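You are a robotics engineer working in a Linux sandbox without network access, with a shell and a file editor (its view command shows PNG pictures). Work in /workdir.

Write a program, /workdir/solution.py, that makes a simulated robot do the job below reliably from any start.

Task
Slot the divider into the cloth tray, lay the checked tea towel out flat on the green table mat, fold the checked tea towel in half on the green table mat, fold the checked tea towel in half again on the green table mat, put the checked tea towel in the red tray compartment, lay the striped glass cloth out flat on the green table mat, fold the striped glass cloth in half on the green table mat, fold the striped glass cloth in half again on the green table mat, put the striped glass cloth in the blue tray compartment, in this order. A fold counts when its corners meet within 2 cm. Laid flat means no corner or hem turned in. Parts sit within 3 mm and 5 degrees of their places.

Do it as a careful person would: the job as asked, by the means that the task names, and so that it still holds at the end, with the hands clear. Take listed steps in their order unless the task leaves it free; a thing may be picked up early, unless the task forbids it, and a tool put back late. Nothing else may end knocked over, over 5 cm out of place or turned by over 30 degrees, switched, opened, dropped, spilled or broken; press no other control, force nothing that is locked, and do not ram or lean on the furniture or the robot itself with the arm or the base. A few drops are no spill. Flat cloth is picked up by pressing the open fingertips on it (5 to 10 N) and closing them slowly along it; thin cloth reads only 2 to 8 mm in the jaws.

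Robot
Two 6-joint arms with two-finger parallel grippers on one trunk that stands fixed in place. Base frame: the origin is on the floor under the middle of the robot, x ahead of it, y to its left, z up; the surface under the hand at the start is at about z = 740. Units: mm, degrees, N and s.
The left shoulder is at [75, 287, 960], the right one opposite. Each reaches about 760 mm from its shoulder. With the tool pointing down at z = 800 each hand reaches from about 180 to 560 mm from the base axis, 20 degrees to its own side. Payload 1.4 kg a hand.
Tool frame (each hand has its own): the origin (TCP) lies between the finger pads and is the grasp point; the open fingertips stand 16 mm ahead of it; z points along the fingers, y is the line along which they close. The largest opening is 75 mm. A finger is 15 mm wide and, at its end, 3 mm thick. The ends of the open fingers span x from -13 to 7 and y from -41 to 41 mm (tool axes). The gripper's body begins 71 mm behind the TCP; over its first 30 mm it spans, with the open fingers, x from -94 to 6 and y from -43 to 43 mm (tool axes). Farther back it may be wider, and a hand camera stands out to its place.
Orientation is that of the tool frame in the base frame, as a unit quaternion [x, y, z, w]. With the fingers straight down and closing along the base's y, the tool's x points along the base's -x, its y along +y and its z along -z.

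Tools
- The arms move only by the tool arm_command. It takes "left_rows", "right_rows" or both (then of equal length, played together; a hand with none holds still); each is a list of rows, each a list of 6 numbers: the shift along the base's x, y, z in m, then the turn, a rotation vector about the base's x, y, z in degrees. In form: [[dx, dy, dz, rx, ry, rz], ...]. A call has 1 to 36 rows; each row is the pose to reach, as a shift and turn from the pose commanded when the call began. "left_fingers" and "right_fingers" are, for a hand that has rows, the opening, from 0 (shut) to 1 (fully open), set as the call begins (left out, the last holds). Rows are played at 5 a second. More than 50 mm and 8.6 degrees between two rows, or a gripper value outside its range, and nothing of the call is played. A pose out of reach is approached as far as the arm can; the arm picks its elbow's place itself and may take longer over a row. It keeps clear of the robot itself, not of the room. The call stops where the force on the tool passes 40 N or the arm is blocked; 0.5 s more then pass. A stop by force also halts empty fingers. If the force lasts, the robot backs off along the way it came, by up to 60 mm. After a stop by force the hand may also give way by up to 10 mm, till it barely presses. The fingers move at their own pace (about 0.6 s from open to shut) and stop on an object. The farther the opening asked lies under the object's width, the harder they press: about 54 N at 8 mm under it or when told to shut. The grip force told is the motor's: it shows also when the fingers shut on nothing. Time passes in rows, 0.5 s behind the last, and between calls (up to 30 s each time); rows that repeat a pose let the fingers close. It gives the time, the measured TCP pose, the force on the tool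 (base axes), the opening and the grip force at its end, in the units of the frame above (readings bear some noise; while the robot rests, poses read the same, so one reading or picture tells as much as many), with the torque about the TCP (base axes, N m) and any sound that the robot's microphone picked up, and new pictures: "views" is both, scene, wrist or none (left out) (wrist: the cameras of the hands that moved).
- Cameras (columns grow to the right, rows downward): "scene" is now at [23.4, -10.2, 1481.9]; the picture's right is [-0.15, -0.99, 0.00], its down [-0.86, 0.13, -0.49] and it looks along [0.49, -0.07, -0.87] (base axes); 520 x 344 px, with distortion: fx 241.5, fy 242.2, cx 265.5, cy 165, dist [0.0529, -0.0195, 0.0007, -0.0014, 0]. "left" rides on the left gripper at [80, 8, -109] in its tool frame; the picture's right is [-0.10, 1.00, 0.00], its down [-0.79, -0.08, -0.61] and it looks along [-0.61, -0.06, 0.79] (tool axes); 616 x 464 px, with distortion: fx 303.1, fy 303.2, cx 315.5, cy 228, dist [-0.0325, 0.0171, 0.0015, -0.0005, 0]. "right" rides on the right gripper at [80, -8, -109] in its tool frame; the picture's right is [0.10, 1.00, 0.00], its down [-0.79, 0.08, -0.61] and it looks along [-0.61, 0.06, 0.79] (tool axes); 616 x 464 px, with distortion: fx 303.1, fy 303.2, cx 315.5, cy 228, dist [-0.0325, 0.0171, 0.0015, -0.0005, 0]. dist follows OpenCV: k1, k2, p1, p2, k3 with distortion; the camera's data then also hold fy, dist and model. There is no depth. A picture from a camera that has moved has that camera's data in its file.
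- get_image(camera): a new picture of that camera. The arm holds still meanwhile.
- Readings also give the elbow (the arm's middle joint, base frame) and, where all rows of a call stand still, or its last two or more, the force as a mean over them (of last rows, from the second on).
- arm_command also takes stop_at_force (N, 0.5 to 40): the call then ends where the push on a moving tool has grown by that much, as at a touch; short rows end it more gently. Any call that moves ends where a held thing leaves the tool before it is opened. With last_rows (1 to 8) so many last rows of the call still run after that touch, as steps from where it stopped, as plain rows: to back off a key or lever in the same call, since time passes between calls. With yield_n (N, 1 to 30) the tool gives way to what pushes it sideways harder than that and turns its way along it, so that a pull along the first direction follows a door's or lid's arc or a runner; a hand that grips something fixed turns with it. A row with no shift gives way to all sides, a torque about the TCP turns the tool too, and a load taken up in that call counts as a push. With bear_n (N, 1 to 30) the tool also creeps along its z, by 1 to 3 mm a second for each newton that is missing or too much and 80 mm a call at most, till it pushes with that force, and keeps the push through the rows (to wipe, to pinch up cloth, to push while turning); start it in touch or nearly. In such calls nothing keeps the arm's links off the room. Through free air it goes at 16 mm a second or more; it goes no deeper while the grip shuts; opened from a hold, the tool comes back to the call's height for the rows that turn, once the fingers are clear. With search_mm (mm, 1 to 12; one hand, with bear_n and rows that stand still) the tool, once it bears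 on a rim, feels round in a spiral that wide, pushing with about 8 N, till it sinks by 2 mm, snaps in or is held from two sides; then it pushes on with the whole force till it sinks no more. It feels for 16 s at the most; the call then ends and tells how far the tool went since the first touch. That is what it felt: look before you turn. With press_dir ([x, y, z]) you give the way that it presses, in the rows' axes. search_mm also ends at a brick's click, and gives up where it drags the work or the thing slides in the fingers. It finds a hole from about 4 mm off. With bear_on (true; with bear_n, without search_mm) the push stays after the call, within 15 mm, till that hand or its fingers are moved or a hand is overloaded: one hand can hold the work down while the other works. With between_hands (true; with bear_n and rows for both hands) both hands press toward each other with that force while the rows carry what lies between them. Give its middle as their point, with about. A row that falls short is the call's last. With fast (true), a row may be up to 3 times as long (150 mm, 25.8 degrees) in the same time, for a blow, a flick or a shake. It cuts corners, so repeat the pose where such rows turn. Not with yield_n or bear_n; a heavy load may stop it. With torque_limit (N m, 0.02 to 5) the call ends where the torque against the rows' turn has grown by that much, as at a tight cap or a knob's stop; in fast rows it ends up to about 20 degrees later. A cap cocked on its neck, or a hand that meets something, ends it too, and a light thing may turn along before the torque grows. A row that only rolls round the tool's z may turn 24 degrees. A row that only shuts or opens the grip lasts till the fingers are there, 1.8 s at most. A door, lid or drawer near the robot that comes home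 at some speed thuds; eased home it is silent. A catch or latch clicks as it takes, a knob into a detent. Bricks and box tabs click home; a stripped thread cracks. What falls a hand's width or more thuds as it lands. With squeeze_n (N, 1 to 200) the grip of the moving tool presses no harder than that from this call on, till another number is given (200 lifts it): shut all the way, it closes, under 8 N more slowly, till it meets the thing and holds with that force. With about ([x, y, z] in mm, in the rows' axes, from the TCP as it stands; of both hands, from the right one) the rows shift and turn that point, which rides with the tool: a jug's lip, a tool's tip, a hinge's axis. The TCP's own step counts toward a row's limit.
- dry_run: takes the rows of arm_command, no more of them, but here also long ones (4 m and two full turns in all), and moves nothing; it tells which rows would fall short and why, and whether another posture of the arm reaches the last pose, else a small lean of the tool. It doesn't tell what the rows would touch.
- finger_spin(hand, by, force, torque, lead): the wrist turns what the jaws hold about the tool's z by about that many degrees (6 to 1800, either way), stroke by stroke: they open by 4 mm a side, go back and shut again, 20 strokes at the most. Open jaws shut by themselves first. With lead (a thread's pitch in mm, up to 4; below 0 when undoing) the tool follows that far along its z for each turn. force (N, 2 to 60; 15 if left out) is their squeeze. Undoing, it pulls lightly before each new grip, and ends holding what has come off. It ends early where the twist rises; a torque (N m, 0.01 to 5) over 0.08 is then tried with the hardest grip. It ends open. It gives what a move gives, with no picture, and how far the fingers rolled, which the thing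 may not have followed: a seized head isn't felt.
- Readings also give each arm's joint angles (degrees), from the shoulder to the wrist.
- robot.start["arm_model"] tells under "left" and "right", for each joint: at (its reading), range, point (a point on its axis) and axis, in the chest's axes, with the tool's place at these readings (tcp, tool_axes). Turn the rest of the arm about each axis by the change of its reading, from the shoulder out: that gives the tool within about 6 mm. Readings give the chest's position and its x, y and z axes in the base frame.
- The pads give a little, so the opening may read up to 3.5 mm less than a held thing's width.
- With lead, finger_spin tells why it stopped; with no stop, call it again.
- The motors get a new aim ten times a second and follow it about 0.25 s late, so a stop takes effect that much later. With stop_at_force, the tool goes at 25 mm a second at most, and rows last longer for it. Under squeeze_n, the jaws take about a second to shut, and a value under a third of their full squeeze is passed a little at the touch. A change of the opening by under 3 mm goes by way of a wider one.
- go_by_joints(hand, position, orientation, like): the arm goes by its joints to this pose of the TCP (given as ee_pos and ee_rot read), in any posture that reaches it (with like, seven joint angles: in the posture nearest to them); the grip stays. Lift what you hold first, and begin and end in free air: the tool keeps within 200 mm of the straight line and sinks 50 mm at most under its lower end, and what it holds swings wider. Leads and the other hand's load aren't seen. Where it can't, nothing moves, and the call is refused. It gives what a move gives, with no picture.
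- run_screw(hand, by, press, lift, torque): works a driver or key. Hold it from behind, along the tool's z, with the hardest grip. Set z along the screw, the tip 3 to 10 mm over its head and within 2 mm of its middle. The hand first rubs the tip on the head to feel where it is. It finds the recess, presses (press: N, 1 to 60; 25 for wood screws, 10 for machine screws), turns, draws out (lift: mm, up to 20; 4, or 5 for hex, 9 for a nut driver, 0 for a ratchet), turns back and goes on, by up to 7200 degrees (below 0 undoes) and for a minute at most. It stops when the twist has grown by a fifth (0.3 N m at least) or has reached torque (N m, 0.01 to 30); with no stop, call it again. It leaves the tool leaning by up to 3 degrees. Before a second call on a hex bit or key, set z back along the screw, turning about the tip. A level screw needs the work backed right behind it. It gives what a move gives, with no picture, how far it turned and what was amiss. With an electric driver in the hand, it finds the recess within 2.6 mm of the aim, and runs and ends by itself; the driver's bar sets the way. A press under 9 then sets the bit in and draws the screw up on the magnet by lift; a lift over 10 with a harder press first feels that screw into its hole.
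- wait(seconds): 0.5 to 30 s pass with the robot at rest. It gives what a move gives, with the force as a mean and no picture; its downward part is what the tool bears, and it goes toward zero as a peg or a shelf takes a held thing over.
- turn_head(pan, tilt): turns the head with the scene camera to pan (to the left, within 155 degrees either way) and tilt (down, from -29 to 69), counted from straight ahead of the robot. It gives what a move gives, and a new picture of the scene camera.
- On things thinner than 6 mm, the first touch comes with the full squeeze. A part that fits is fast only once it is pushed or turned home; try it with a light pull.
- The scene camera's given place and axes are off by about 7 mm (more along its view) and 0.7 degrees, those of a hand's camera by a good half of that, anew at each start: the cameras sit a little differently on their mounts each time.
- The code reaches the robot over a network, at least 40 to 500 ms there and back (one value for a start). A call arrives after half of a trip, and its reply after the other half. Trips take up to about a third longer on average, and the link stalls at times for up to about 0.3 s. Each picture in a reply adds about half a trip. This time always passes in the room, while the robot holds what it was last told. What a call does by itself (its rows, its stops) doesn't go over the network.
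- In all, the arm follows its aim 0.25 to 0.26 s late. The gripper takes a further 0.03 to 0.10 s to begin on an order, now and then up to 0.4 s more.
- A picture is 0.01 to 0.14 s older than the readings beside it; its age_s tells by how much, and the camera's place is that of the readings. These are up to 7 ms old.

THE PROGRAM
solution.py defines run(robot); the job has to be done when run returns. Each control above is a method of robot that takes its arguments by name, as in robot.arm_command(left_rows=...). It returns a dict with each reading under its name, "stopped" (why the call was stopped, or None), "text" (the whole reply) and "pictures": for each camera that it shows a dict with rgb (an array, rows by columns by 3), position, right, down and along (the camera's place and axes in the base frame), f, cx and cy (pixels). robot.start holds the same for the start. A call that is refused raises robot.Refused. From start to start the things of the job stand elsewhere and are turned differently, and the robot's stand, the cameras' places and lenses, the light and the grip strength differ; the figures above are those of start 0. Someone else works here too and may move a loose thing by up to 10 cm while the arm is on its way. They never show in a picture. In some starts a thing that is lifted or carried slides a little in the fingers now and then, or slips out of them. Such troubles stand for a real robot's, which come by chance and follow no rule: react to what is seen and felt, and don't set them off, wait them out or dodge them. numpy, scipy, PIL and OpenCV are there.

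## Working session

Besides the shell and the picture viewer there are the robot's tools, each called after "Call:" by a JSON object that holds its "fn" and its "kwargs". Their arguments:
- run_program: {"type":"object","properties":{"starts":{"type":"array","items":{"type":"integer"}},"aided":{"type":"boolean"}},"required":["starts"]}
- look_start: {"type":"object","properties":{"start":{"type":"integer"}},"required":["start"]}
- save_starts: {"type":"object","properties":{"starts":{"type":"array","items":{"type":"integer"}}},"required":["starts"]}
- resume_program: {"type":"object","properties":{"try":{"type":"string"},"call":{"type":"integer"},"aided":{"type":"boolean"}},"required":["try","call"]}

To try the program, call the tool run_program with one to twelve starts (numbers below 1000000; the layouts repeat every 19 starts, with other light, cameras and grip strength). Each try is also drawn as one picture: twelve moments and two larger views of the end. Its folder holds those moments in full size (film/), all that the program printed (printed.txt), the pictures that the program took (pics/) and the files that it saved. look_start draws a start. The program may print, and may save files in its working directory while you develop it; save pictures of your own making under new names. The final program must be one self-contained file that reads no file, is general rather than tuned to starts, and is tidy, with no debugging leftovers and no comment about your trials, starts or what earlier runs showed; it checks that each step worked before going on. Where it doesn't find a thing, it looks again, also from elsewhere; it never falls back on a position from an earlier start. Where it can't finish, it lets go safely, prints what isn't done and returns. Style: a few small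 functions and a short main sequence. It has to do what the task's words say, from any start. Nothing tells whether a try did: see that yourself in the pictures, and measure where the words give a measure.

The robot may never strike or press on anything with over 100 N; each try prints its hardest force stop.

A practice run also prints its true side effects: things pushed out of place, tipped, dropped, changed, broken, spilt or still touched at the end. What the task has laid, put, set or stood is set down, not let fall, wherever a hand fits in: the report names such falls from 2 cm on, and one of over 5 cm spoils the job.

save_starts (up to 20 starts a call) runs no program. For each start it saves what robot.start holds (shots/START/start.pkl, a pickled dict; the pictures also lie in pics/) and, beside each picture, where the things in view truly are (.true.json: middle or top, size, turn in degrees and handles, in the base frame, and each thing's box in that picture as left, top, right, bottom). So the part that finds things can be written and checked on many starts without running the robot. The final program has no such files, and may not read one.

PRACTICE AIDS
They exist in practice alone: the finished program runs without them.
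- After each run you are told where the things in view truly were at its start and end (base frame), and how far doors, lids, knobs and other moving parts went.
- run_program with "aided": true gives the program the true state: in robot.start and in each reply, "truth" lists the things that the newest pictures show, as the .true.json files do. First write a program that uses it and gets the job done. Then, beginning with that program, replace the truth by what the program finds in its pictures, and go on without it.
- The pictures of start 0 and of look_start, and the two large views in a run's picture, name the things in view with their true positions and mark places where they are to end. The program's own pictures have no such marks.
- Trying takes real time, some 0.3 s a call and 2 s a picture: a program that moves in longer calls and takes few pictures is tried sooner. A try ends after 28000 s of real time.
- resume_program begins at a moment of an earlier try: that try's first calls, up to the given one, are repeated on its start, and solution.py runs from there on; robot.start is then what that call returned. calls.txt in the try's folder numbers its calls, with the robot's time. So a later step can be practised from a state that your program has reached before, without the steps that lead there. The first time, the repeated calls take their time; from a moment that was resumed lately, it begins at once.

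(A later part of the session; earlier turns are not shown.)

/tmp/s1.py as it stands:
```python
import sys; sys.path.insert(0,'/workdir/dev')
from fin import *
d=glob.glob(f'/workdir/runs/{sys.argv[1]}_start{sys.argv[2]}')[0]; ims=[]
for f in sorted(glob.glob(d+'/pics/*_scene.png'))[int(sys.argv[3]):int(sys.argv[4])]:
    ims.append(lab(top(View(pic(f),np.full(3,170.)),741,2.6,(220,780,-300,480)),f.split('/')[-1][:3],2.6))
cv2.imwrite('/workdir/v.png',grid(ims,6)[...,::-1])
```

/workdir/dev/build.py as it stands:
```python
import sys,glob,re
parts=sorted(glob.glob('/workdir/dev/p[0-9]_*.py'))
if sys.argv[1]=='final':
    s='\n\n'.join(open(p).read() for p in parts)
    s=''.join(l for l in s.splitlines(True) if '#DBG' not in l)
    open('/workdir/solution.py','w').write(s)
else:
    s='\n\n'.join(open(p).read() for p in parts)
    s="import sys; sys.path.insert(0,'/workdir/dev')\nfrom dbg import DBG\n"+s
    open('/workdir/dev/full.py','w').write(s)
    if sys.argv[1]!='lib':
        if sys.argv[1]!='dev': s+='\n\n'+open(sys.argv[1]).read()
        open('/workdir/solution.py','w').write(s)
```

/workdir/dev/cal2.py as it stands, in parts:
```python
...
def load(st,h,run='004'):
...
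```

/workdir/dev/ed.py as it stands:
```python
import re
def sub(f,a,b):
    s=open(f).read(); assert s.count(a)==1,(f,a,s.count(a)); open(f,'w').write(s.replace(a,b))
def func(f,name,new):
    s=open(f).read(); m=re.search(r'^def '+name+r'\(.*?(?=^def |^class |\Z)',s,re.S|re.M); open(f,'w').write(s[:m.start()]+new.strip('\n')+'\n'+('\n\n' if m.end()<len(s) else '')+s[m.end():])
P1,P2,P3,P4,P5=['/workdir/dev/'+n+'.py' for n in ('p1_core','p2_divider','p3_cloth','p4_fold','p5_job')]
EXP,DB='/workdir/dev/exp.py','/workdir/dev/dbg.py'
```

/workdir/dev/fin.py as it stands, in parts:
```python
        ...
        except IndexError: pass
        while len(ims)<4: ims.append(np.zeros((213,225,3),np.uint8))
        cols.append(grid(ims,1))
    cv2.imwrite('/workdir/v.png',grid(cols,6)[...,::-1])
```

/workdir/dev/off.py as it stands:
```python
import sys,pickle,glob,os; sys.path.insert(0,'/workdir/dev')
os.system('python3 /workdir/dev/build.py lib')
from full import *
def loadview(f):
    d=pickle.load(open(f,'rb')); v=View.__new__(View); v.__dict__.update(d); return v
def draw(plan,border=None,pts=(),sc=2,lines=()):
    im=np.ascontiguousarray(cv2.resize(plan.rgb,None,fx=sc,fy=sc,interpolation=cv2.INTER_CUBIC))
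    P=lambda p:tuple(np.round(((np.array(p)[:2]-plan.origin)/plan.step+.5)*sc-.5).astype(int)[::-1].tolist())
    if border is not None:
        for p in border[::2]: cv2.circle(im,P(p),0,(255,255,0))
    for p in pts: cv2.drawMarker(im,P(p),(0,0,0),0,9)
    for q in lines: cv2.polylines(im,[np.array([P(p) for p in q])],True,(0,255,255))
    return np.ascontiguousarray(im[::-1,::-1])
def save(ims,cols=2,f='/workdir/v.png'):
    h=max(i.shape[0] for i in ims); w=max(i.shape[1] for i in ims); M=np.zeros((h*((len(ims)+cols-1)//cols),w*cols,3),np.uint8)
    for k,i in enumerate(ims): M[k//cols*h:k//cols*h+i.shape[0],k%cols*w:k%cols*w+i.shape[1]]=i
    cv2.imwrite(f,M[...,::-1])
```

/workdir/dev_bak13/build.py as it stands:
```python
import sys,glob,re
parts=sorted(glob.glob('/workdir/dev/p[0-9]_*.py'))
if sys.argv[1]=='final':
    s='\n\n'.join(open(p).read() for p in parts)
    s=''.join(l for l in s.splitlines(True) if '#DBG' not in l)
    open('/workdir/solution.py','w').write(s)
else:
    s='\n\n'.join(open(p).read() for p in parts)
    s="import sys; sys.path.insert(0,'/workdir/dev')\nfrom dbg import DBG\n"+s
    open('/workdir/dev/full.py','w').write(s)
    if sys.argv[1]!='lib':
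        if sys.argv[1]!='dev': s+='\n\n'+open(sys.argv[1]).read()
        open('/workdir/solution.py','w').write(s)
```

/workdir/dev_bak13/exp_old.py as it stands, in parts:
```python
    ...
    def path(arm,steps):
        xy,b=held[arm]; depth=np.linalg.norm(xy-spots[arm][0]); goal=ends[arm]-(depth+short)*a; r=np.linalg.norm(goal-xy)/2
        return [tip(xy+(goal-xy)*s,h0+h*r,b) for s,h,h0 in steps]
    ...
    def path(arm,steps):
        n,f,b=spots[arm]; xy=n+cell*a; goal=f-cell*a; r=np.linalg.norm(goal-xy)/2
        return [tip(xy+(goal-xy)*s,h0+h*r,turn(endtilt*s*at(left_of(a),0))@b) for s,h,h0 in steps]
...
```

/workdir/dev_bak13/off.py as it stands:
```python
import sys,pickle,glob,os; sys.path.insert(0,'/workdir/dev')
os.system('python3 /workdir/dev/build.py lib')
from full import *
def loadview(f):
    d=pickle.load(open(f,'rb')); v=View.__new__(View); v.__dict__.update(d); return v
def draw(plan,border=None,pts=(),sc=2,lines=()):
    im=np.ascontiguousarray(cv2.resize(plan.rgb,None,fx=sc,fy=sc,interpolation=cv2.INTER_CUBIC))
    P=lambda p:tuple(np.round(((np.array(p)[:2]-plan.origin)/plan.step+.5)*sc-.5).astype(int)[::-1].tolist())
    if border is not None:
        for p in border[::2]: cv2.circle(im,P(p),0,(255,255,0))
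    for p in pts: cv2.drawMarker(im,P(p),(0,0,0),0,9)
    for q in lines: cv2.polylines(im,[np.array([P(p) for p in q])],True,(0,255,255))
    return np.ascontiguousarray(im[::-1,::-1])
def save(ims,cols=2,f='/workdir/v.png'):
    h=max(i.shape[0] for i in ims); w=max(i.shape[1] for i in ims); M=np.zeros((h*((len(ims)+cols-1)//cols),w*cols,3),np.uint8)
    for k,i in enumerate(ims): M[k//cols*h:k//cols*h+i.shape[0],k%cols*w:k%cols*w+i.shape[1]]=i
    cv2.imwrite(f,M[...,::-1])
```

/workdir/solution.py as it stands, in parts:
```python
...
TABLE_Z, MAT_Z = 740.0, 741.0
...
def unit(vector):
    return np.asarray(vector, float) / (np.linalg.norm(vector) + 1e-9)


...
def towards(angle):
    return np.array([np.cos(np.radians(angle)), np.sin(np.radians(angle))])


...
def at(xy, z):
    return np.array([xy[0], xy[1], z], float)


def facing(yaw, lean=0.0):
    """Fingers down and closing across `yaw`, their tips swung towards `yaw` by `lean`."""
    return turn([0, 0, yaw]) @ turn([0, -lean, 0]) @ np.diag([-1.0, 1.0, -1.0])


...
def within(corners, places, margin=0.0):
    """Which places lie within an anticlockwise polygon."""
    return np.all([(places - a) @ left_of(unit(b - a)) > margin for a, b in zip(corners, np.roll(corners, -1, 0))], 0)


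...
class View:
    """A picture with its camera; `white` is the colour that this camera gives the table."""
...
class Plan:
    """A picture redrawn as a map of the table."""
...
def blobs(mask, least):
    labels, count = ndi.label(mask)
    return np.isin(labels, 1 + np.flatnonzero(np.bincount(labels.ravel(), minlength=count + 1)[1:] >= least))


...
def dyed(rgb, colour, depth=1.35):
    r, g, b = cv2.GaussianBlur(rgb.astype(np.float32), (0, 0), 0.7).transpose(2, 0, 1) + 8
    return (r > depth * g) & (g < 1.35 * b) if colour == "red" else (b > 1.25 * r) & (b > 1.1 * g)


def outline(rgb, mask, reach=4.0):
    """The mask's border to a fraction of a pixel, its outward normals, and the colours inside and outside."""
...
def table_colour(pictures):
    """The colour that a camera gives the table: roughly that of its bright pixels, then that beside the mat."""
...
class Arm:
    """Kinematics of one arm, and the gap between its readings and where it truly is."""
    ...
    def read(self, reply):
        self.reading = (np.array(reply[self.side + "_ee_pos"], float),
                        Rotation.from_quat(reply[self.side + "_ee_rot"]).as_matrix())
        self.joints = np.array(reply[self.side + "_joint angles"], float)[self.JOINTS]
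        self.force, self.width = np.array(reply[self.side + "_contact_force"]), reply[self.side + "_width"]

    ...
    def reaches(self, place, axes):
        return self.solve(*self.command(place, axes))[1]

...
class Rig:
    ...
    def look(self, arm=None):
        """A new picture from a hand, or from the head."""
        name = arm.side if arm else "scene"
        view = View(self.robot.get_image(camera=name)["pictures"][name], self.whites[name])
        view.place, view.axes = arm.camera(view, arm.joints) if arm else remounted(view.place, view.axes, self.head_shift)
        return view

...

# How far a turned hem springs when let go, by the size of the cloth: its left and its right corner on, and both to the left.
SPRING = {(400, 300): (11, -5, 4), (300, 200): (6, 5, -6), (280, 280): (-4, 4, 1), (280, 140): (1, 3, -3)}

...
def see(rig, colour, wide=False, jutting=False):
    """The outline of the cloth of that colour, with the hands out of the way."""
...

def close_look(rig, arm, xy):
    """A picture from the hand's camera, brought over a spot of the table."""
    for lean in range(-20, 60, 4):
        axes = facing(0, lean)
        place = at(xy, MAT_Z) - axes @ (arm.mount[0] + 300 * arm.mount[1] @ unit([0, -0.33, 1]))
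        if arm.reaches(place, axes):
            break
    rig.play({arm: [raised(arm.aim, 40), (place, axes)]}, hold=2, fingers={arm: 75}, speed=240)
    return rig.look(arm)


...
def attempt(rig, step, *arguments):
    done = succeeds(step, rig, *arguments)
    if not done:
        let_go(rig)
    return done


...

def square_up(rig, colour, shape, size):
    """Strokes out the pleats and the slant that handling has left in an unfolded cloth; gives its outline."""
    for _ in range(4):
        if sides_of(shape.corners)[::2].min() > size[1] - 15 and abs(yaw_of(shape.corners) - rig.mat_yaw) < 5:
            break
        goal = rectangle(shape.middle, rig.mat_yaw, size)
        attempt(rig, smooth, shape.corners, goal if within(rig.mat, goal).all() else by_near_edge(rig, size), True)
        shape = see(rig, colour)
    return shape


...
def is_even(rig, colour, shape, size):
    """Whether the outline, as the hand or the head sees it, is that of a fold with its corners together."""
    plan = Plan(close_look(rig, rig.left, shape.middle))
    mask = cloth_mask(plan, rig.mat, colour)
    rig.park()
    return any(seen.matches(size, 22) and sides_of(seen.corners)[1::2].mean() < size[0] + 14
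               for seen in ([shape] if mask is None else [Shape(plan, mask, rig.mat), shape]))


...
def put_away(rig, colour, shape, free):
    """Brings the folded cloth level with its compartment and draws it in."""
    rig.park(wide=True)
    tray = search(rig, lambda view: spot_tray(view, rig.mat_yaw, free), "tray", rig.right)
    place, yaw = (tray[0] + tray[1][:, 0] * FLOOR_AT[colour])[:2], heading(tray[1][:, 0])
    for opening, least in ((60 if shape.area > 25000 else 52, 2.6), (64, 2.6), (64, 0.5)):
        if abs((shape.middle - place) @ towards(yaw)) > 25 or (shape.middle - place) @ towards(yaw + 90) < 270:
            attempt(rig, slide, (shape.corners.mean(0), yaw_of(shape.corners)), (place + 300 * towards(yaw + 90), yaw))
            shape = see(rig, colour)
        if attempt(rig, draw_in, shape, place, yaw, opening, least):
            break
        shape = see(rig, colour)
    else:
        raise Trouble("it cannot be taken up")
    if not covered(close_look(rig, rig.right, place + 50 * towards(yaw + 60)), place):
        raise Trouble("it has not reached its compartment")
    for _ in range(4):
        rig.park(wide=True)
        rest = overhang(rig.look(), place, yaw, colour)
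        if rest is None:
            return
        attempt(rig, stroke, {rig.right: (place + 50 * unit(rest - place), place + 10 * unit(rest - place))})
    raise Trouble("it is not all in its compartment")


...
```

View /workdir/v.png

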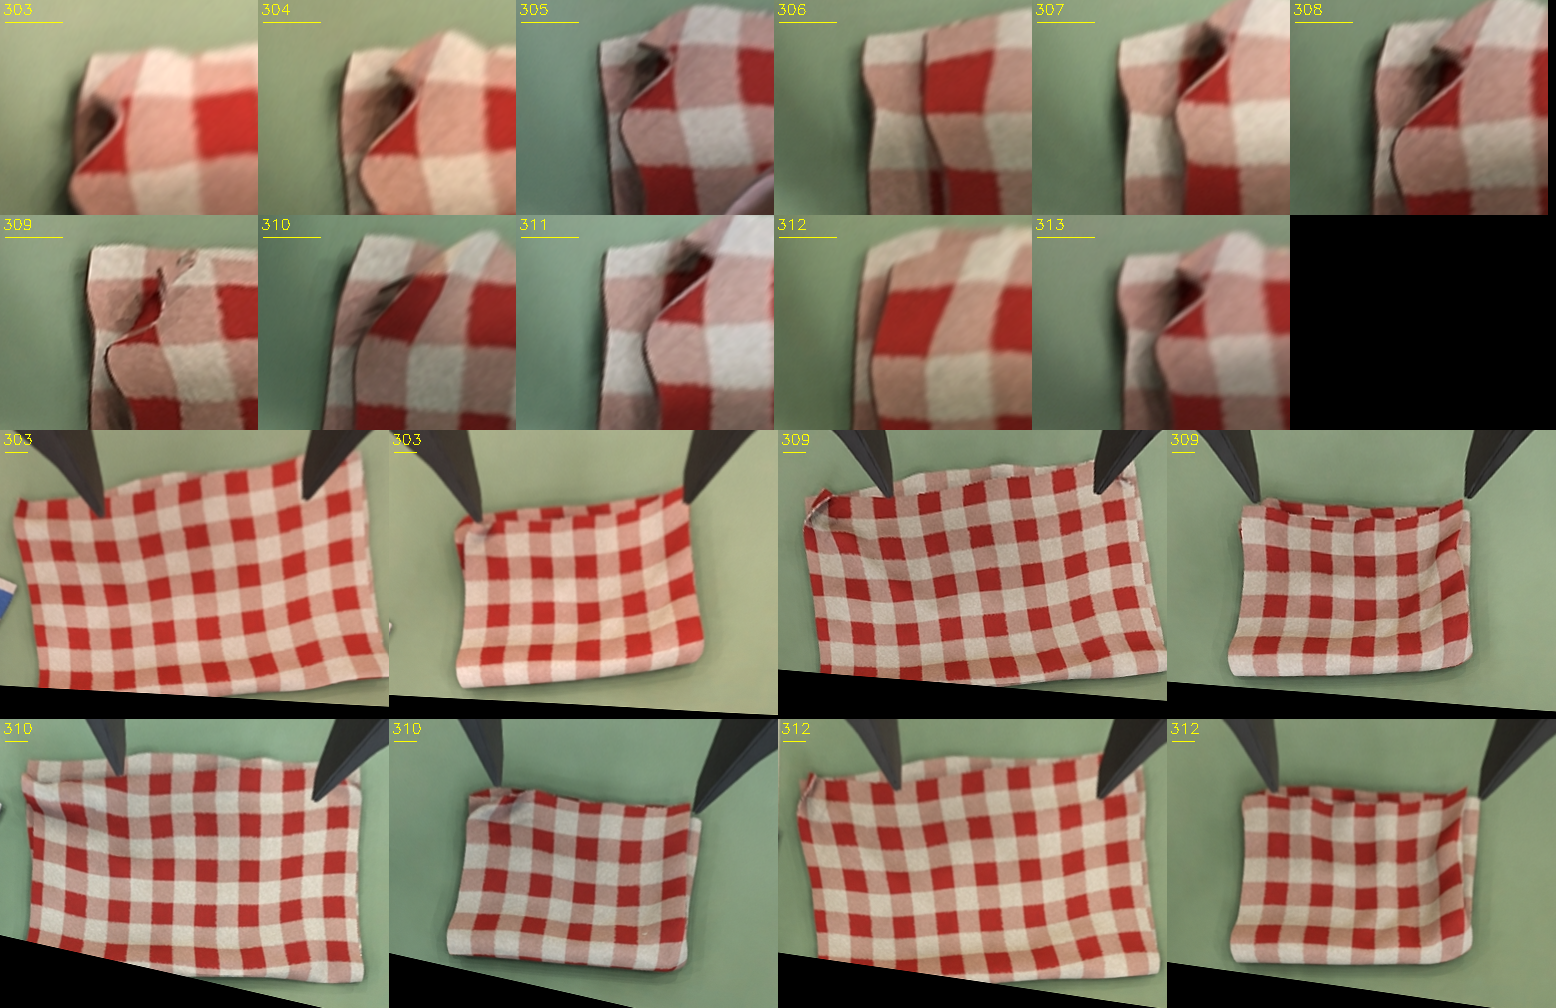

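```bash
cd /workdir && cp -r dev dev_bak14 && cat > /tmp/e3.py <<'EOF'
exec(open('/workdir/dev/ed.py').read())
sub(P4,"SPRING = {(400, 300): (11, -5, 4), (300, 200): (6, 5, -6), (280, 280): (-4, 4, 1), (280, 140): (1, 3, -3)}",
 "SPRING = {(400, 300): (10, -11, 6), (300, 200): (8, 5, -6), (280, 280): (-4, 4, 4), (280, 140): (7, 4, -3)}")
sub(P4,"and both to the left.","and both sideways.")
sub(P5,"def close_look(rig, arm, xy):","def close_look(rig, arm, xy, distance):")
sub(P5,"300 * arm.mount[1] @ unit([0, -0.33, 1])","distance * arm.mount[1] @ unit([0, -0.37, 1])")
sub(P5,"close_look(rig, rig.left, shape.middle)","close_look(rig, rig.left, shape.middle, 150 + 0.75 * size[1])")
sub(P5,"place + 50 * towards(yaw + 60))","place + 40 * towards(yaw + 70), 290)")
sub(P5,'''def square_up(rig, colour, shape, size):
    """Strokes out the pleats and the slant that handling has left in an unfolded cloth; gives its outline."""
    for _ in range(4):
''','''def clear_mat(rig):
    """Strokes the glass cloth aside if it has strayed into the tea towel's room on the mat; gives whether it had."""
    plan, aside = Plan(rig.look()), towards(rig.mat_yaw + 90)
    stray = plan.places[blobs(dyed(plan.rgb, "blue"), 15) & within(rig.mat, plan.places, 45)]
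    if len(stray) * plan.step ** 2 < 1500:
        return False
    start = stray.mean(0)
    attempt(rig, stroke, {rig.left: (start, start + ((rig.mat[1] - start) @ aside + 45) * aside)})
    return True


def square_up(rig, colour, shape, size):
    """Strokes out the pleats and the slant that handling has left in an unfolded cloth; gives its outline."""
    for _ in range(4):
        if colour == "red" and clear_mat(rig):
            shape = see(rig, colour)
''')
EOF
python3 /tmp/e3.py && cat > /tmp/t3.py <<'EOF'
import sys; sys.path.insert(0,'/workdir/dev')
from off import *
import json
st=pickle.load(open('/workdir/runs/091_start293/m_halfred.pkl','rb'))
arms=[Arm.__new__(Arm) for _ in range(2)]
for a,d in zip(arms,st['arms']): a.__dict__.update(d)
for arm,xys in ((arms[0],[(470,10,375),(440,0,375),(500,20,360),(400,-20,300),(450,-30,300),(460,-20,255)]),(arms[1],[(617,-390,290),(690,-385,290),(415,-390,290),(490,-385,290)])):
  for *xy,D in xys:
    xy=np.array(xy,float)
    for lean in range(-20,60,4):
        axes=facing(0,lean); place=at(xy,MAT_Z)-axes@(arm.mount[0]+D*arm.mount[1]@unit([0,-.37,1]))
        if arm.reaches(place,axes): break
    print(xy,lean,place.round(),(place+axes@arm.mount[0]).round())
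mat=st['rig']['mat']; print(mat.round())
for d in sorted(glob.glob('/workdir/runs/092_*')):
    o=[]; fs=sorted(glob.glob(d+'/pics/*_scene.png'))
    def pic(f):
        p=json.load(open(f[:-4]+'.json')); p['rgb']=cv2.imread(f)[...,::-1].copy(); return p
    w=table_colour([pic(fs[1])])
    for f in fs[7:(22 if '302' in d else 13)]:
        plan=Plan(View(pic(f),w)); o.append(int((blobs(dyed(plan.rgb,'blue'),15)&within(mat,plan.places,45)).sum()*plan.step**2))
    print(d[-3:],o)
EOF
python3 /tmp/t3.py; python3 dev/build.py final; python3 -c "import solution"; grep -n "#" solution.py | cut -c1-190
```

```text
[470.  10.] 12 [387.  12. 977.] [ 286.   20. 1068.]
[440.   0.] 8 [374.   2. 982.] [ 280.   10. 1080.]
[500.  20.] 12 [425.  22. 964.] [ 324.   30. 1055.]
[400. -20.] 4 [378. -20. 916.] [ 291.  -12. 1020.]
[450. -30.] 8 [416. -30. 914.] [ 322.  -22. 1012.]
[460. -20.] 8 [445. -21. 874.] [351. -13. 971.]
[ 617. -390.] 20 [ 555. -390.  896.] [ 441. -398.  971.]
[ 690. -385.] 28 [ 607. -385.  886.] [ 484. -393.  945.]
[ 415. -390.] -4 [ 422. -390.  908.] [ 348. -398. 1023.]
[ 490. -385.] 0 [ 485. -385.  908.] [ 403. -393. 1018.]
[[ 852. -263.]
 [ 856.  177.]
 [ 296.  183.]
 [ 292. -257.]]
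302 [0, 0, 0, 0, 0, 0, 0, 0, 0, 0, 0, 9608, 5576, 5596, 2704]
303 [0, 0, 0, 0, 0, 0]
304 [0, 0, 0, 0, 0, 0]
305 [0, 0, 0, 0, 0, 0]
306 [0, 0, 0, 0, 0, 0]
307 [0, 0, 0, 0, 0, 0]
308 [0, 0, 0, 0, 0, 0]
309 [0, 0, 0, 0, 0, 0]
310 [0, 0, 0, 0, 0, 0]
311 [0, 0, 0, 0, 0, 0]
312 [0, 0, 0, 0, 0, 0]
313 [0, 0, 0, 0, 0, 0]
15:# Lengths are mm and angles degrees. The frame is the base frame as the head camera sees the mat in it.
18:TIP = np.array([7.0, 0.0, 16.0])                    # between the fingertips' points, in tool axes
19:TIP_EDGES = np.array([[7.2, -39, 16], [7.2, 39, 16]])  # what a hand camera sees as the open fingers' points
20:JOINT_STIFFNESS = np.array([80.0, 80, 80, 10, 10, 10])  # N m per radian
21:WHITE = 190.0                                       # the table's grey level in a balanced picture
33:# ---------------------------------------------------------------- geometry
96:# ---------------------------------------------------------------- pictures
263:# ---------------------------------------------------------------- arms
269:    # Joint offsets, sag of joints 2 to 4, shift of the foot, shift and turn of the camera: expected value and spread.
282:        self.told = self.reading       # the commanded pose, in the readings' terms
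283:        self.aim = self.pose           # the true pose that it stands for
437:            played = min(short)[0] if short else 36         # a row that falls short ends the call
569:# ---------------------------------------------------------------- tray and divider
676:# How the hand holds the divider: from above, near the end that its camera sees.
797:# ---------------------------------------------------------------- seeing cloth
799:FAR, NEAR = [1, 0], [2, 3]                          # pairs of corners, the left one first
916:# ---------------------------------------------------------------- handling cloth
918:# How far a turned hem springs when let go, by the size of the cloth: its left and its right corner on, and both sideways.
1118:    for arm in spots:       # more roll clears the trunk, but lets the hand dip less before its upper finger meets the cloth
1152:    drag, radius = max(15, size[0] - 280), size[0] / 2 - 23     # the lift draws the cloth nearer: a long one within reach
1162:        if doubled:                                             # so short a hem must not be stretched
1170:        for arm in rig.arms[::-1]:                              # one after the other, and steeply, so as not to drag the cloth along
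1197:    for width in np.arange(opening - 8, 9, -8):         # the finger on the cloth stays put, so that the layers do not roll
1224:# ---------------------------------------------------------------- the job
1310:        ways, inward = {}, 170 if surplus.sum() > 0 else 50 if wide else 58        # cloth follows a pull, but not a push
```

```bash
cd /workdir && cp solution.py final_B.py && grep -c "DBG\|open(" solution.py
```

```text
0
```

Call:
{"fn": "run_program", "kwargs": {"starts": [314,315,316,317,318,319,320,321,322,323]}}

```text
start 314: the program ran to its end; ended at 606 s after 332 calls; force stops 0; side effects: none; picture: runs/093_start314/film.png
truly, at the start (base frame, mm): cloth tray middle [544.0, -428.0, 760.0], turned -89.0 degrees; tray divider middle [487.0, -264.0, 766.0], turned 3.0 degrees; checked tea towel middle [607.0, 301.0, 754.0]; green table mat top [575.0, -30.0, 741.0], turned -90.0 degrees; red tray compartment top [642.0, -427.0, 746.0], turned -89.0 degrees; striped glass cloth middle [398.0, 305.0, 750.0]; blue tray compartment top [446.0, -430.0, 746.0], turned -89.0 degrees; lemon curd jar middle [385.0, -660.0, 766.0], turned -90.0 degrees; plum jam jar middle [375.0, -755.0, 766.0], turned -90.0 degrees; shortbread box middle [505.0, -660.0, 756.0], turned 3.0 degrees
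truly, at the end (base frame, mm): cloth tray middle [544.0, -428.0, 760.0], turned -89.0 degrees; tray divider middle [544.0, -428.0, 772.0], turned -89.0 degrees; checked tea towel middle [633.0, -433.0, 752.0]; green table mat top [575.0, -30.0, 741.0], turned -90.0 degrees; red tray compartment top [642.0, -427.0, 746.0], turned -89.0 degrees; striped glass cloth middle [445.0, -433.0, 752.0]; blue tray compartment top [446.0, -430.0, 746.0], turned -89.0 degrees; lemon curd jar middle [385.0, -660.0, 766.0], turned -90.0 degrees; plum jam jar middle [375.0, -755.0, 766.0], turned -90.0 degrees; shortbread box middle [505.0, -660.0, 756.0], turned 3.0 degrees; fudge box middle [490.0, -750.0, 755.0], turned -4.0 degrees
truly, parts that move: brown carton left top flap turns from 90 (shut) to 0 (open) degrees: 0 at the start, 0 to 0 on the way, 0 at the end; brown carton left wall turns from 90 (shut) to 0 (open) degrees: 2 at the start, 2 to 2 on the way, 2 at the end; brown carton left bottom flap turns from 90 (shut) to 0 (open) degrees: 0 at the start, 0 to 0 on the way, 0 at the end; brown carton front top flap turns from 90 (shut) to 0 (open) degrees: 0 at the start, 0 to 0 on the way, 0 at the end

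start 315: the program ran to its end; ended at 705 s after 352 calls; force stops 0; side effects: none; picture: runs/093_start315/film.png
truly, at the start (base frame, mm): cloth tray middle [507.0, -418.0, 760.0], turned -91.0 degrees; tray divider middle [485.0, -262.0, 766.0], turned 2.0 degrees; checked tea towel middle [607.0, 301.0, 754.0]; green table mat top [575.0, -30.0, 741.0], turned -90.0 degrees; red tray compartment top [605.0, -419.0, 746.0], turned -91.0 degrees; striped glass cloth middle [398.0, 305.0, 750.0]; blue tray compartment top [409.0, -417.0, 746.0], turned -91.0 degrees; lemon curd jar middle [385.0, -660.0, 766.0], turned -90.0 degrees; plum jam jar middle [375.0, -755.0, 766.0], turned -90.0 degrees; shortbread box middle [505.0, -660.0, 756.0], turned 3.0 degrees; fudge box middle [490.0, -750.0, 755.0], turned -4.0 degrees
truly, at the end (base frame, mm): cloth tray middle [507.0, -418.0, 760.0], turned -91.0 degrees; tray divider middle [507.0, -418.0, 772.0], turned -90.0 degrees; checked tea towel middle [609.0, -425.0, 751.0]; green table mat top [575.0, -30.0, 741.0], turned -90.0 degrees; red tray compartment top [605.0, -419.0, 746.0], turned -91.0 degrees; striped glass cloth middle [405.0, -417.0, 751.0]; blue tray compartment top [409.0, -417.0, 746.0], turned -91.0 degrees; lemon curd jar middle [385.0, -660.0, 766.0], turned -90.0 degrees; plum jam jar middle [375.0, -755.0, 766.0], turned -90.0 degrees; shortbread box middle [505.0, -660.0, 756.0], turned 3.0 degrees; fudge box middle [490.0, -750.0, 755.0], turned -4.0 degrees
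truly, parts that move: brown carton left top flap turns from 90 (shut) to 0 (open) degrees: 0 at the start, 0 to 0 on the way, 0 at the end; brown carton left wall turns from 90 (shut) to 0 (open) degrees: 2 at the start, 2 to 2 on the way, 2 at the end
turn_round: out of reach

start 316: the program ran to its end; ended at 599 s after 363 calls; force stops 0; side effects: none; picture: runs/093_start316/film.png
truly, at the start (base frame, mm): cloth tray middle [505.0, -430.0, 760.0], turned -90.0 degrees; tray divider middle [456.0, -270.0, 766.0], turned 3.0 degrees; checked tea towel middle [607.0, 301.0, 754.0]; green table mat top [575.0, -30.0, 741.0], turned -90.0 degrees; red tray compartment top [603.0, -430.0, 746.0], turned -90.0 degrees; striped glass cloth middle [398.0, 305.0, 750.0]; blue tray compartment top [407.0, -430.0, 746.0], turned -90.0 degrees
truly, at the end (base frame, mm): cloth tray middle [505.0, -430.0, 760.0], turned -90.0 degrees; tray divider middle [504.0, -430.0, 772.0], turned -90.0 degrees; checked tea towel middle [604.0, -435.0, 752.0]; green table mat top [575.0, -30.0, 741.0], turned -90.0 degrees; red tray compartment top [603.0, -430.0, 746.0], turned -90.0 degrees; striped glass cloth middle [404.0, -428.0, 752.0]; blue tray compartment top [407.0, -430.0, 746.0], turned -90.0 degrees; lemon curd jar middle [385.0, -660.0, 766.0], turned -90.0 degrees; plum jam jar middle [375.0, -755.0, 766.0], turned -90.0 degrees; shortbread box middle [505.0, -660.0, 756.0], turned 3.0 degrees; fudge box middle [490.0, -750.0, 755.0], turned -4.0 degrees
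truly, parts that move: brown carton left top flap turns from 90 (shut) to 0 (open) degrees: 0 at the start, 0 to 0 on the way, 0 at the end; brown carton front top flap turns from 90 (shut) to 0 (open) degrees: 0 at the start, 0 to 0 on the way, 0 at the end
insert_divider: the divider's end rests on the rim
insert_divider: stopped in row 6 (right hand): the held thing left the tool; the commanded pose is now the measured one

start 317: the program ran to its end; ended at 586 s after 295 calls; force stops 0; side effects: none; picture: runs/093_start317/film.png
truly, at the start (base frame, mm): cloth tray middle [534.0, -419.0, 760.0], turned -91.0 degrees; tray divider middle [475.0, -267.0, 766.0], turned 0.0 degrees; checked tea towel middle [607.0, 301.0, 754.0]; green table mat top [575.0, -30.0, 741.0], turned -90.0 degrees; red tray compartment top [632.0, -420.0, 746.0], turned -91.0 degrees; striped glass cloth middle [398.0, 305.0, 750.0]; blue tray compartment top [436.0, -418.0, 746.0], turned -91.0 degrees; lemon curd jar middle [385.0, -660.0, 766.0], turned -90.0 degrees; plum jam jar middle [375.0, -755.0, 766.0], turned -90.0 degrees; shortbread box middle [505.0, -660.0, 756.0], turned 3.0 degrees; fudge box middle [490.0, -750.0, 755.0], turned -4.0 degrees
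truly, at the end (base frame, mm): cloth tray middle [534.0, -419.0, 760.0], turned -91.0 degrees; tray divider middle [534.0, -418.0, 772.0], turned -91.0 degrees; checked tea towel middle [448.0, -15.0, 743.0]; green table mat top [575.0, -30.0, 741.0], turned -90.0 degrees; red tray compartment top [632.0, -420.0, 746.0], turned -91.0 degrees; striped glass cloth middle [399.0, 304.0, 750.0]; blue tray compartment top [436.0, -418.0, 746.0], turned -91.0 degrees; lemon curd jar middle [385.0, -660.0, 766.0], turned -90.0 degrees; plum jam jar middle [375.0, -755.0, 766.0], turned -90.0 degrees; shortbread box middle [505.0, -660.0, 756.0], turned 3.0 degrees; fudge box middle [490.0, -750.0, 755.0], turned -4.0 degrees
fold_at_edge: a corner has slipped
fold_at_edge: a corner has slipped
fold_at_edge: a corner has slipped
Not done: the checked tea towel, the striped glass cloth (it would not fold).

start 318: the program ran to its end; ended at 617 s after 350 calls; force stops 0; side effects: none; picture: runs/093_start318/film.png
truly, at the start (base frame, mm): cloth tray middle [529.0, -422.0, 760.0], turned -92.0 degrees; tray divider middle [475.0, -267.0, 766.0], turned 0.0 degrees; checked tea towel middle [607.0, 301.0, 754.0]; green table mat top [575.0, -30.0, 741.0], turned -90.0 degrees; red tray compartment top [627.0, -425.0, 746.0], turned -92.0 degrees; striped glass cloth middle [398.0, 305.0, 750.0]; blue tray compartment top [431.0, -419.0, 746.0], turned -92.0 degrees; lemon curd jar middle [385.0, -660.0, 766.0], turned -90.0 degrees; plum jam jar middle [375.0, -755.0, 766.0], turned -90.0 degrees; shortbread box middle [505.0, -660.0, 756.0], turned 3.0 degrees; fudge box middle [490.0, -750.0, 755.0], turned -4.0 degrees
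truly, at the end (base frame, mm): cloth tray middle [529.0, -422.0, 760.0], turned -92.0 degrees; tray divider middle [529.0, -421.0, 772.0], turned -92.0 degrees; checked tea towel middle [629.0, -428.0, 752.0]; green table mat top [575.0, -30.0, 741.0], turned -90.0 degrees; red tray compartment top [627.0, -425.0, 746.0], turned -92.0 degrees; striped glass cloth middle [427.0, -422.0, 751.0]; blue tray compartment top [431.0, -419.0, 746.0], turned -92.0 degrees; lemon curd jar middle [385.0, -660.0, 766.0], turned -90.0 degrees; plum jam jar middle [375.0, -755.0, 766.0], turned -90.0 degrees; shortbread box middle [505.0, -660.0, 756.0], turned 3.0 degrees; fudge box middle [490.0, -750.0, 755.0], turned -4.0 degrees
truly, parts that move: brown carton left top flap turns from 90 (shut) to 0 (open) degrees: 0 at the start, 0 to 0 on the way, 0 at the end; brown carton left wall turns from 90 (shut) to 0 (open) degrees: 2 at the start, 2 to 2 on the way, 2 at the end; brown carton front top flap turns from 90 (shut) to 0 (open) degrees: 0 at the start, 0 to 0 on the way, 0 at the end

start 319: the program ran to its end; ended at 602 s after 340 calls; force stops 0; side effects: none; picture: runs/093_start319/film.png
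truly, at the start (base frame, mm): cloth tray middle [518.0, -425.0, 760.0], turned -89.0 degrees; tray divider middle [455.0, -270.0, 766.0], turned 1.0 degrees; checked tea towel middle [607.0, 301.0, 754.0]; green table mat top [575.0, -30.0, 741.0], turned -90.0 degrees; red tray compartment top [616.0, -423.0, 746.0], turned -89.0 degrees; striped glass cloth middle [398.0, 305.0, 750.0]; blue tray compartment top [420.0, -427.0, 746.0], turned -89.0 degrees; lemon curd jar middle [385.0, -660.0, 766.0], turned -90.0 degrees; plum jam jar middle [375.0, -755.0, 766.0], turned -90.0 degrees; shortbread box middle [505.0, -660.0, 756.0], turned 3.0 degrees; fudge box middle [490.0, -750.0, 755.0], turned -4.0 degrees
truly, at the end (base frame, mm): cloth tray middle [518.0, -425.0, 760.0], turned -89.0 degrees; tray divider middle [518.0, -425.0, 772.0], turned -89.0 degrees; checked tea towel middle [617.0, -428.0, 752.0]; green table mat top [575.0, -30.0, 741.0], turned -90.0 degrees; red tray compartment top [616.0, -423.0, 746.0], turned -89.0 degrees; striped glass cloth middle [413.0, -436.0, 752.0]; blue tray compartment top [420.0, -427.0, 746.0], turned -89.0 degrees; lemon curd jar middle [385.0, -660.0, 766.0], turned -90.0 degrees; plum jam jar middle [375.0, -755.0, 766.0], turned -90.0 degrees; shortbread box middle [505.0, -660.0, 756.0], turned 3.0 degrees; fudge box middle [490.0, -750.0, 755.0], turned -4.0 degrees
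truly, parts that move: brown carton left top flap turns from 90 (shut) to 0 (open) degrees: 0 at the start, 0 to 0 on the way, 0 at the end; brown carton left wall turns from 90 (shut) to 0 (open) degrees: 2 at the start, 2 to 2 on the way, 2 at the end

start 320: the program ran to its end; ended at 662 s after 373 calls; force stops 0; side effects: none; picture: runs/093_start320/film.png
truly, at the start (base frame, mm): cloth tray middle [505.0, -430.0, 760.0], turned -90.0 degrees; tray divider middle [450.0, -275.0, 766.0], turned 1.0 degrees; checked tea towel middle [607.0, 301.0, 754.0]; green table mat top [575.0, -30.0, 741.0], turned -90.0 degrees; red tray compartment top [603.0, -430.0, 746.0], turned -90.0 degrees; striped glass cloth middle [398.0, 305.0, 750.0]; blue tray compartment top [407.0, -430.0, 746.0], turned -90.0 degrees; lemon curd jar middle [385.0, -660.0, 766.0], turned -90.0 degrees; plum jam jar middle [375.0, -755.0, 766.0], turned -90.0 degrees; shortbread box middle [505.0, -660.0, 756.0], turned 3.0 degrees; fudge box middle [490.0, -750.0, 755.0], turned -4.0 degrees
truly, at the end (base frame, mm): cloth tray middle [505.0, -430.0, 760.0], turned -90.0 degrees; tray divider middle [505.0, -429.0, 772.0], turned -90.0 degrees; checked tea towel middle [605.0, -430.0, 751.0]; green table mat top [575.0, -30.0, 741.0], turned -90.0 degrees; red tray compartment top [603.0, -430.0, 746.0], turned -90.0 degrees; striped glass cloth middle [398.0, -431.0, 751.0]; blue tray compartment top [407.0, -430.0, 746.0], turned -90.0 degrees; lemon curd jar middle [385.0, -660.0, 766.0], turned -90.0 degrees; plum jam jar middle [375.0, -755.0, 766.0], turned -90.0 degrees; shortbread box middle [505.0, -660.0, 756.0], turned 3.0 degrees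; fudge box middle [490.0, -750.0, 755.0], turned -4.0 degrees
truly, parts that move: brown carton left top flap turns from 90 (shut) to 0 (open) degrees: 0 at the start, 0 to 0 on the way, 0 at the end; brown carton left wall turns from 90 (shut) to 0 (open) degrees: 2 at the start, 2 to 2 on the way, 2 at the end

start 321: the program ran to its end; ended at 607 s after 340 calls; force stops 0; side effects: none; picture: runs/093_start321/film.png
truly, at the start (base frame, mm): cloth tray middle [505.0, -430.0, 760.0], turned -90.0 degrees; tray divider middle [423.0, -267.0, 766.0], turned -1.0 degrees; checked tea towel middle [607.0, 301.0, 754.0]; green table mat top [575.0, -30.0, 741.0], turned -90.0 degrees; red tray compartment top [603.0, -430.0, 746.0], turned -90.0 degrees; striped glass cloth middle [398.0, 305.0, 750.0]; blue tray compartment top [407.0, -430.0, 746.0], turned -90.0 degrees
truly, at the end (base frame, mm): cloth tray middle [505.0, -430.0, 760.0], turned -90.0 degrees; tray divider middle [505.0, -430.0, 772.0], turned -90.0 degrees; checked tea towel middle [608.0, -436.0, 753.0]; green table mat top [575.0, -30.0, 741.0], turned -90.0 degrees; red tray compartment top [603.0, -430.0, 746.0], turned -90.0 degrees; striped glass cloth middle [405.0, -432.0, 751.0]; blue tray compartment top [407.0, -430.0, 746.0], turned -90.0 degrees; lemon curd jar middle [385.0, -660.0, 766.0], turned -90.0 degrees; plum jam jar middle [375.0, -755.0, 766.0], turned -90.0 degrees; shortbread box middle [505.0, -660.0, 756.0], turned 3.0 degrees; fudge box middle [490.0, -750.0, 755.0], turned -4.0 degrees
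truly, parts that move: brown carton left top flap turns from 90 (shut) to 0 (open) degrees: 0 at the start, 0 to 0 on the way, 0 at the end; brown carton left wall turns from 90 (shut) to 0 (open) degrees: 2 at the start, 2 to 2 on the way, 2 at the end

start 322: the program ran to its end; ended at 677 s after 347 calls; force stops 0; side effects: none; picture: runs/093_start322/film.png
truly, at the start (base frame, mm): cloth tray middle [505.0, -430.0, 760.0], turned -90.0 degrees; tray divider middle [538.0, -266.0, 766.0], turned -1.0 degrees; checked tea towel middle [607.0, 301.0, 754.0]; green table mat top [575.0, -30.0, 741.0], turned -90.0 degrees; red tray compartment top [603.0, -430.0, 746.0], turned -90.0 degrees; striped glass cloth middle [398.0, 305.0, 750.0]; blue tray compartment top [407.0, -430.0, 746.0], turned -90.0 degrees; lemon curd jar middle [385.0, -660.0, 766.0], turned -90.0 degrees; plum jam jar middle [375.0, -755.0, 766.0], turned -90.0 degrees; shortbread box middle [505.0, -660.0, 756.0], turned 3.0 degrees; fudge box middle [490.0, -750.0, 755.0], turned -4.0 degrees
truly, at the end (base frame, mm): cloth tray middle [505.0, -430.0, 760.0], turned -90.0 degrees; tray divider middle [505.0, -429.0, 772.0], turned -90.0 degrees; checked tea towel middle [595.0, -426.0, 751.0]; green table mat top [575.0, -30.0, 741.0], turned -90.0 degrees; red tray compartment top [603.0, -430.0, 746.0], turned -90.0 degrees; striped glass cloth middle [402.0, -437.0, 752.0]; blue tray compartment top [407.0, -430.0, 746.0], turned -90.0 degrees; lemon curd jar middle [385.0, -660.0, 766.0], turned -90.0 degrees; plum jam jar middle [375.0, -755.0, 766.0], turned -90.0 degrees; shortbread box middle [505.0, -660.0, 756.0], turned 3.0 degrees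; fudge box middle [490.0, -750.0, 755.0], turned -4.0 degrees
truly, parts that move: brown carton left top flap turns from 90 (shut) to 0 (open) degrees: 0 at the start, 0 to 0 on the way, 0 at the end; brown carton left wall turns from 90 (shut) to 0 (open) degrees: 2 at the start, 2 to 2 on the way, 2 at the end

start 323: the program ran to its end; ended at 641 s after 332 calls; force stops 0; side effects: none; picture: runs/093_start323/film.png
truly, at the start (base frame, mm): cloth tray middle [504.0, -421.0, 760.0], turned -90.0 degrees; tray divider middle [436.0, -261.0, 766.0], turned 0.0 degrees; checked tea towel middle [607.0, 301.0, 754.0]; green table mat top [575.0, -30.0, 741.0], turned -90.0 degrees; red tray compartment top [602.0, -421.0, 746.0], turned -90.0 degrees; striped glass cloth middle [398.0, 305.0, 750.0]; blue tray compartment top [406.0, -421.0, 746.0], turned -90.0 degrees; lemon curd jar middle [385.0, -660.0, 766.0], turned -90.0 degrees; plum jam jar middle [375.0, -755.0, 766.0], turned -90.0 degrees; shortbread box middle [505.0, -660.0, 756.0], turned 3.0 degrees; fudge box middle [490.0, -750.0, 755.0], turned -4.0 degrees
truly, at the end (base frame, mm): cloth tray middle [504.0, -421.0, 760.0], turned -90.0 degrees; tray divider middle [504.0, -421.0, 772.0], turned -90.0 degrees; checked tea towel middle [605.0, -415.0, 751.0]; green table mat top [575.0, -30.0, 741.0], turned -90.0 degrees; red tray compartment top [602.0, -421.0, 746.0], turned -90.0 degrees; striped glass cloth middle [405.0, -427.0, 752.0]; blue tray compartment top [406.0, -421.0, 746.0], turned -90.0 degrees; lemon curd jar middle [385.0, -660.0, 766.0], turned -90.0 degrees; plum jam jar middle [375.0, -755.0, 766.0], turned -90.0 degrees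; shortbread box middle [505.0, -660.0, 756.0], turned 3.0 degrees; fudge box middle [490.0, -750.0, 755.0], turned -4.0 degrees
truly, parts that move: brown carton left top flap turns from 90 (shut) to 0 (open) degrees: 0 at the start, 0 to 0 on the way, 0 at the end; brown carton left wall turns from 90 (shut) to 0 (open) degrees: 2 at the start, 2 to 2 on the way, 2 at the end
```

```bash
cd /workdir; sed -i 's/grid(cols,6)/grid([c for c in cols if c.any()],9)/; s/res=.4/res=.45/; s/(213,225,3)/(189,200,3)/' dev/fin.py; (python3 dev/fin.py 093 0; cp v.png va.png; python3 dev/fin.py 093 1; python3 -c "
import cv2,numpy as np
a,b=cv2.imread('va.png'),cv2.imread('v.png'); W=max(a.shape[1],b.shape[1])
cv2.imwrite('vb.png',np.vstack([np.pad(r,((0,0),(0,W-r.shape[1]),(0,0))) for r in (a,b)]))"); sed -i 's/2.6,(220,780,-300,480)/2.2,(200,740,-260,260)/; s/grid(ims,6)/grid(ims,8)/' /tmp/s1.py; python3 /tmp/s1.py 093 317 7 60; ls runs/093_start317/pics | grep png | tail -30 | tr '\n' ' '
```

```text
314 4 2; 315 4 2; 316 4 2; 317 0 0; 318 4 2; 319 4 2; 320 4 2; 321 4 2; 322 4 2; 323 4 2; 314 4 2; 315 4 2; 316 4 2; 317 0 0; 318 4 2; 319 4 2; 320 4 2; 321 4 2; 322 4 2; 323 4 2; 118_scene.png 126_scene.png 134_scene.png 149_scene.png 157_scene.png 164_scene.png 172_scene.png 173_scene.png 180_scene.png 187_scene.png 208_scene.png 209_scene.png 216_scene.png 223_scene.png 243_scene.png 244_scene.png 245_scene.png 247_scene.png 254_scene.png 261_scene.png 268_scene.png 275_scene.png 289_scene.png 296_scene.png 297_scene.png 304_scene.png 324_scene.png 325_scene.png 326_scene.png 327_scene.png 
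```

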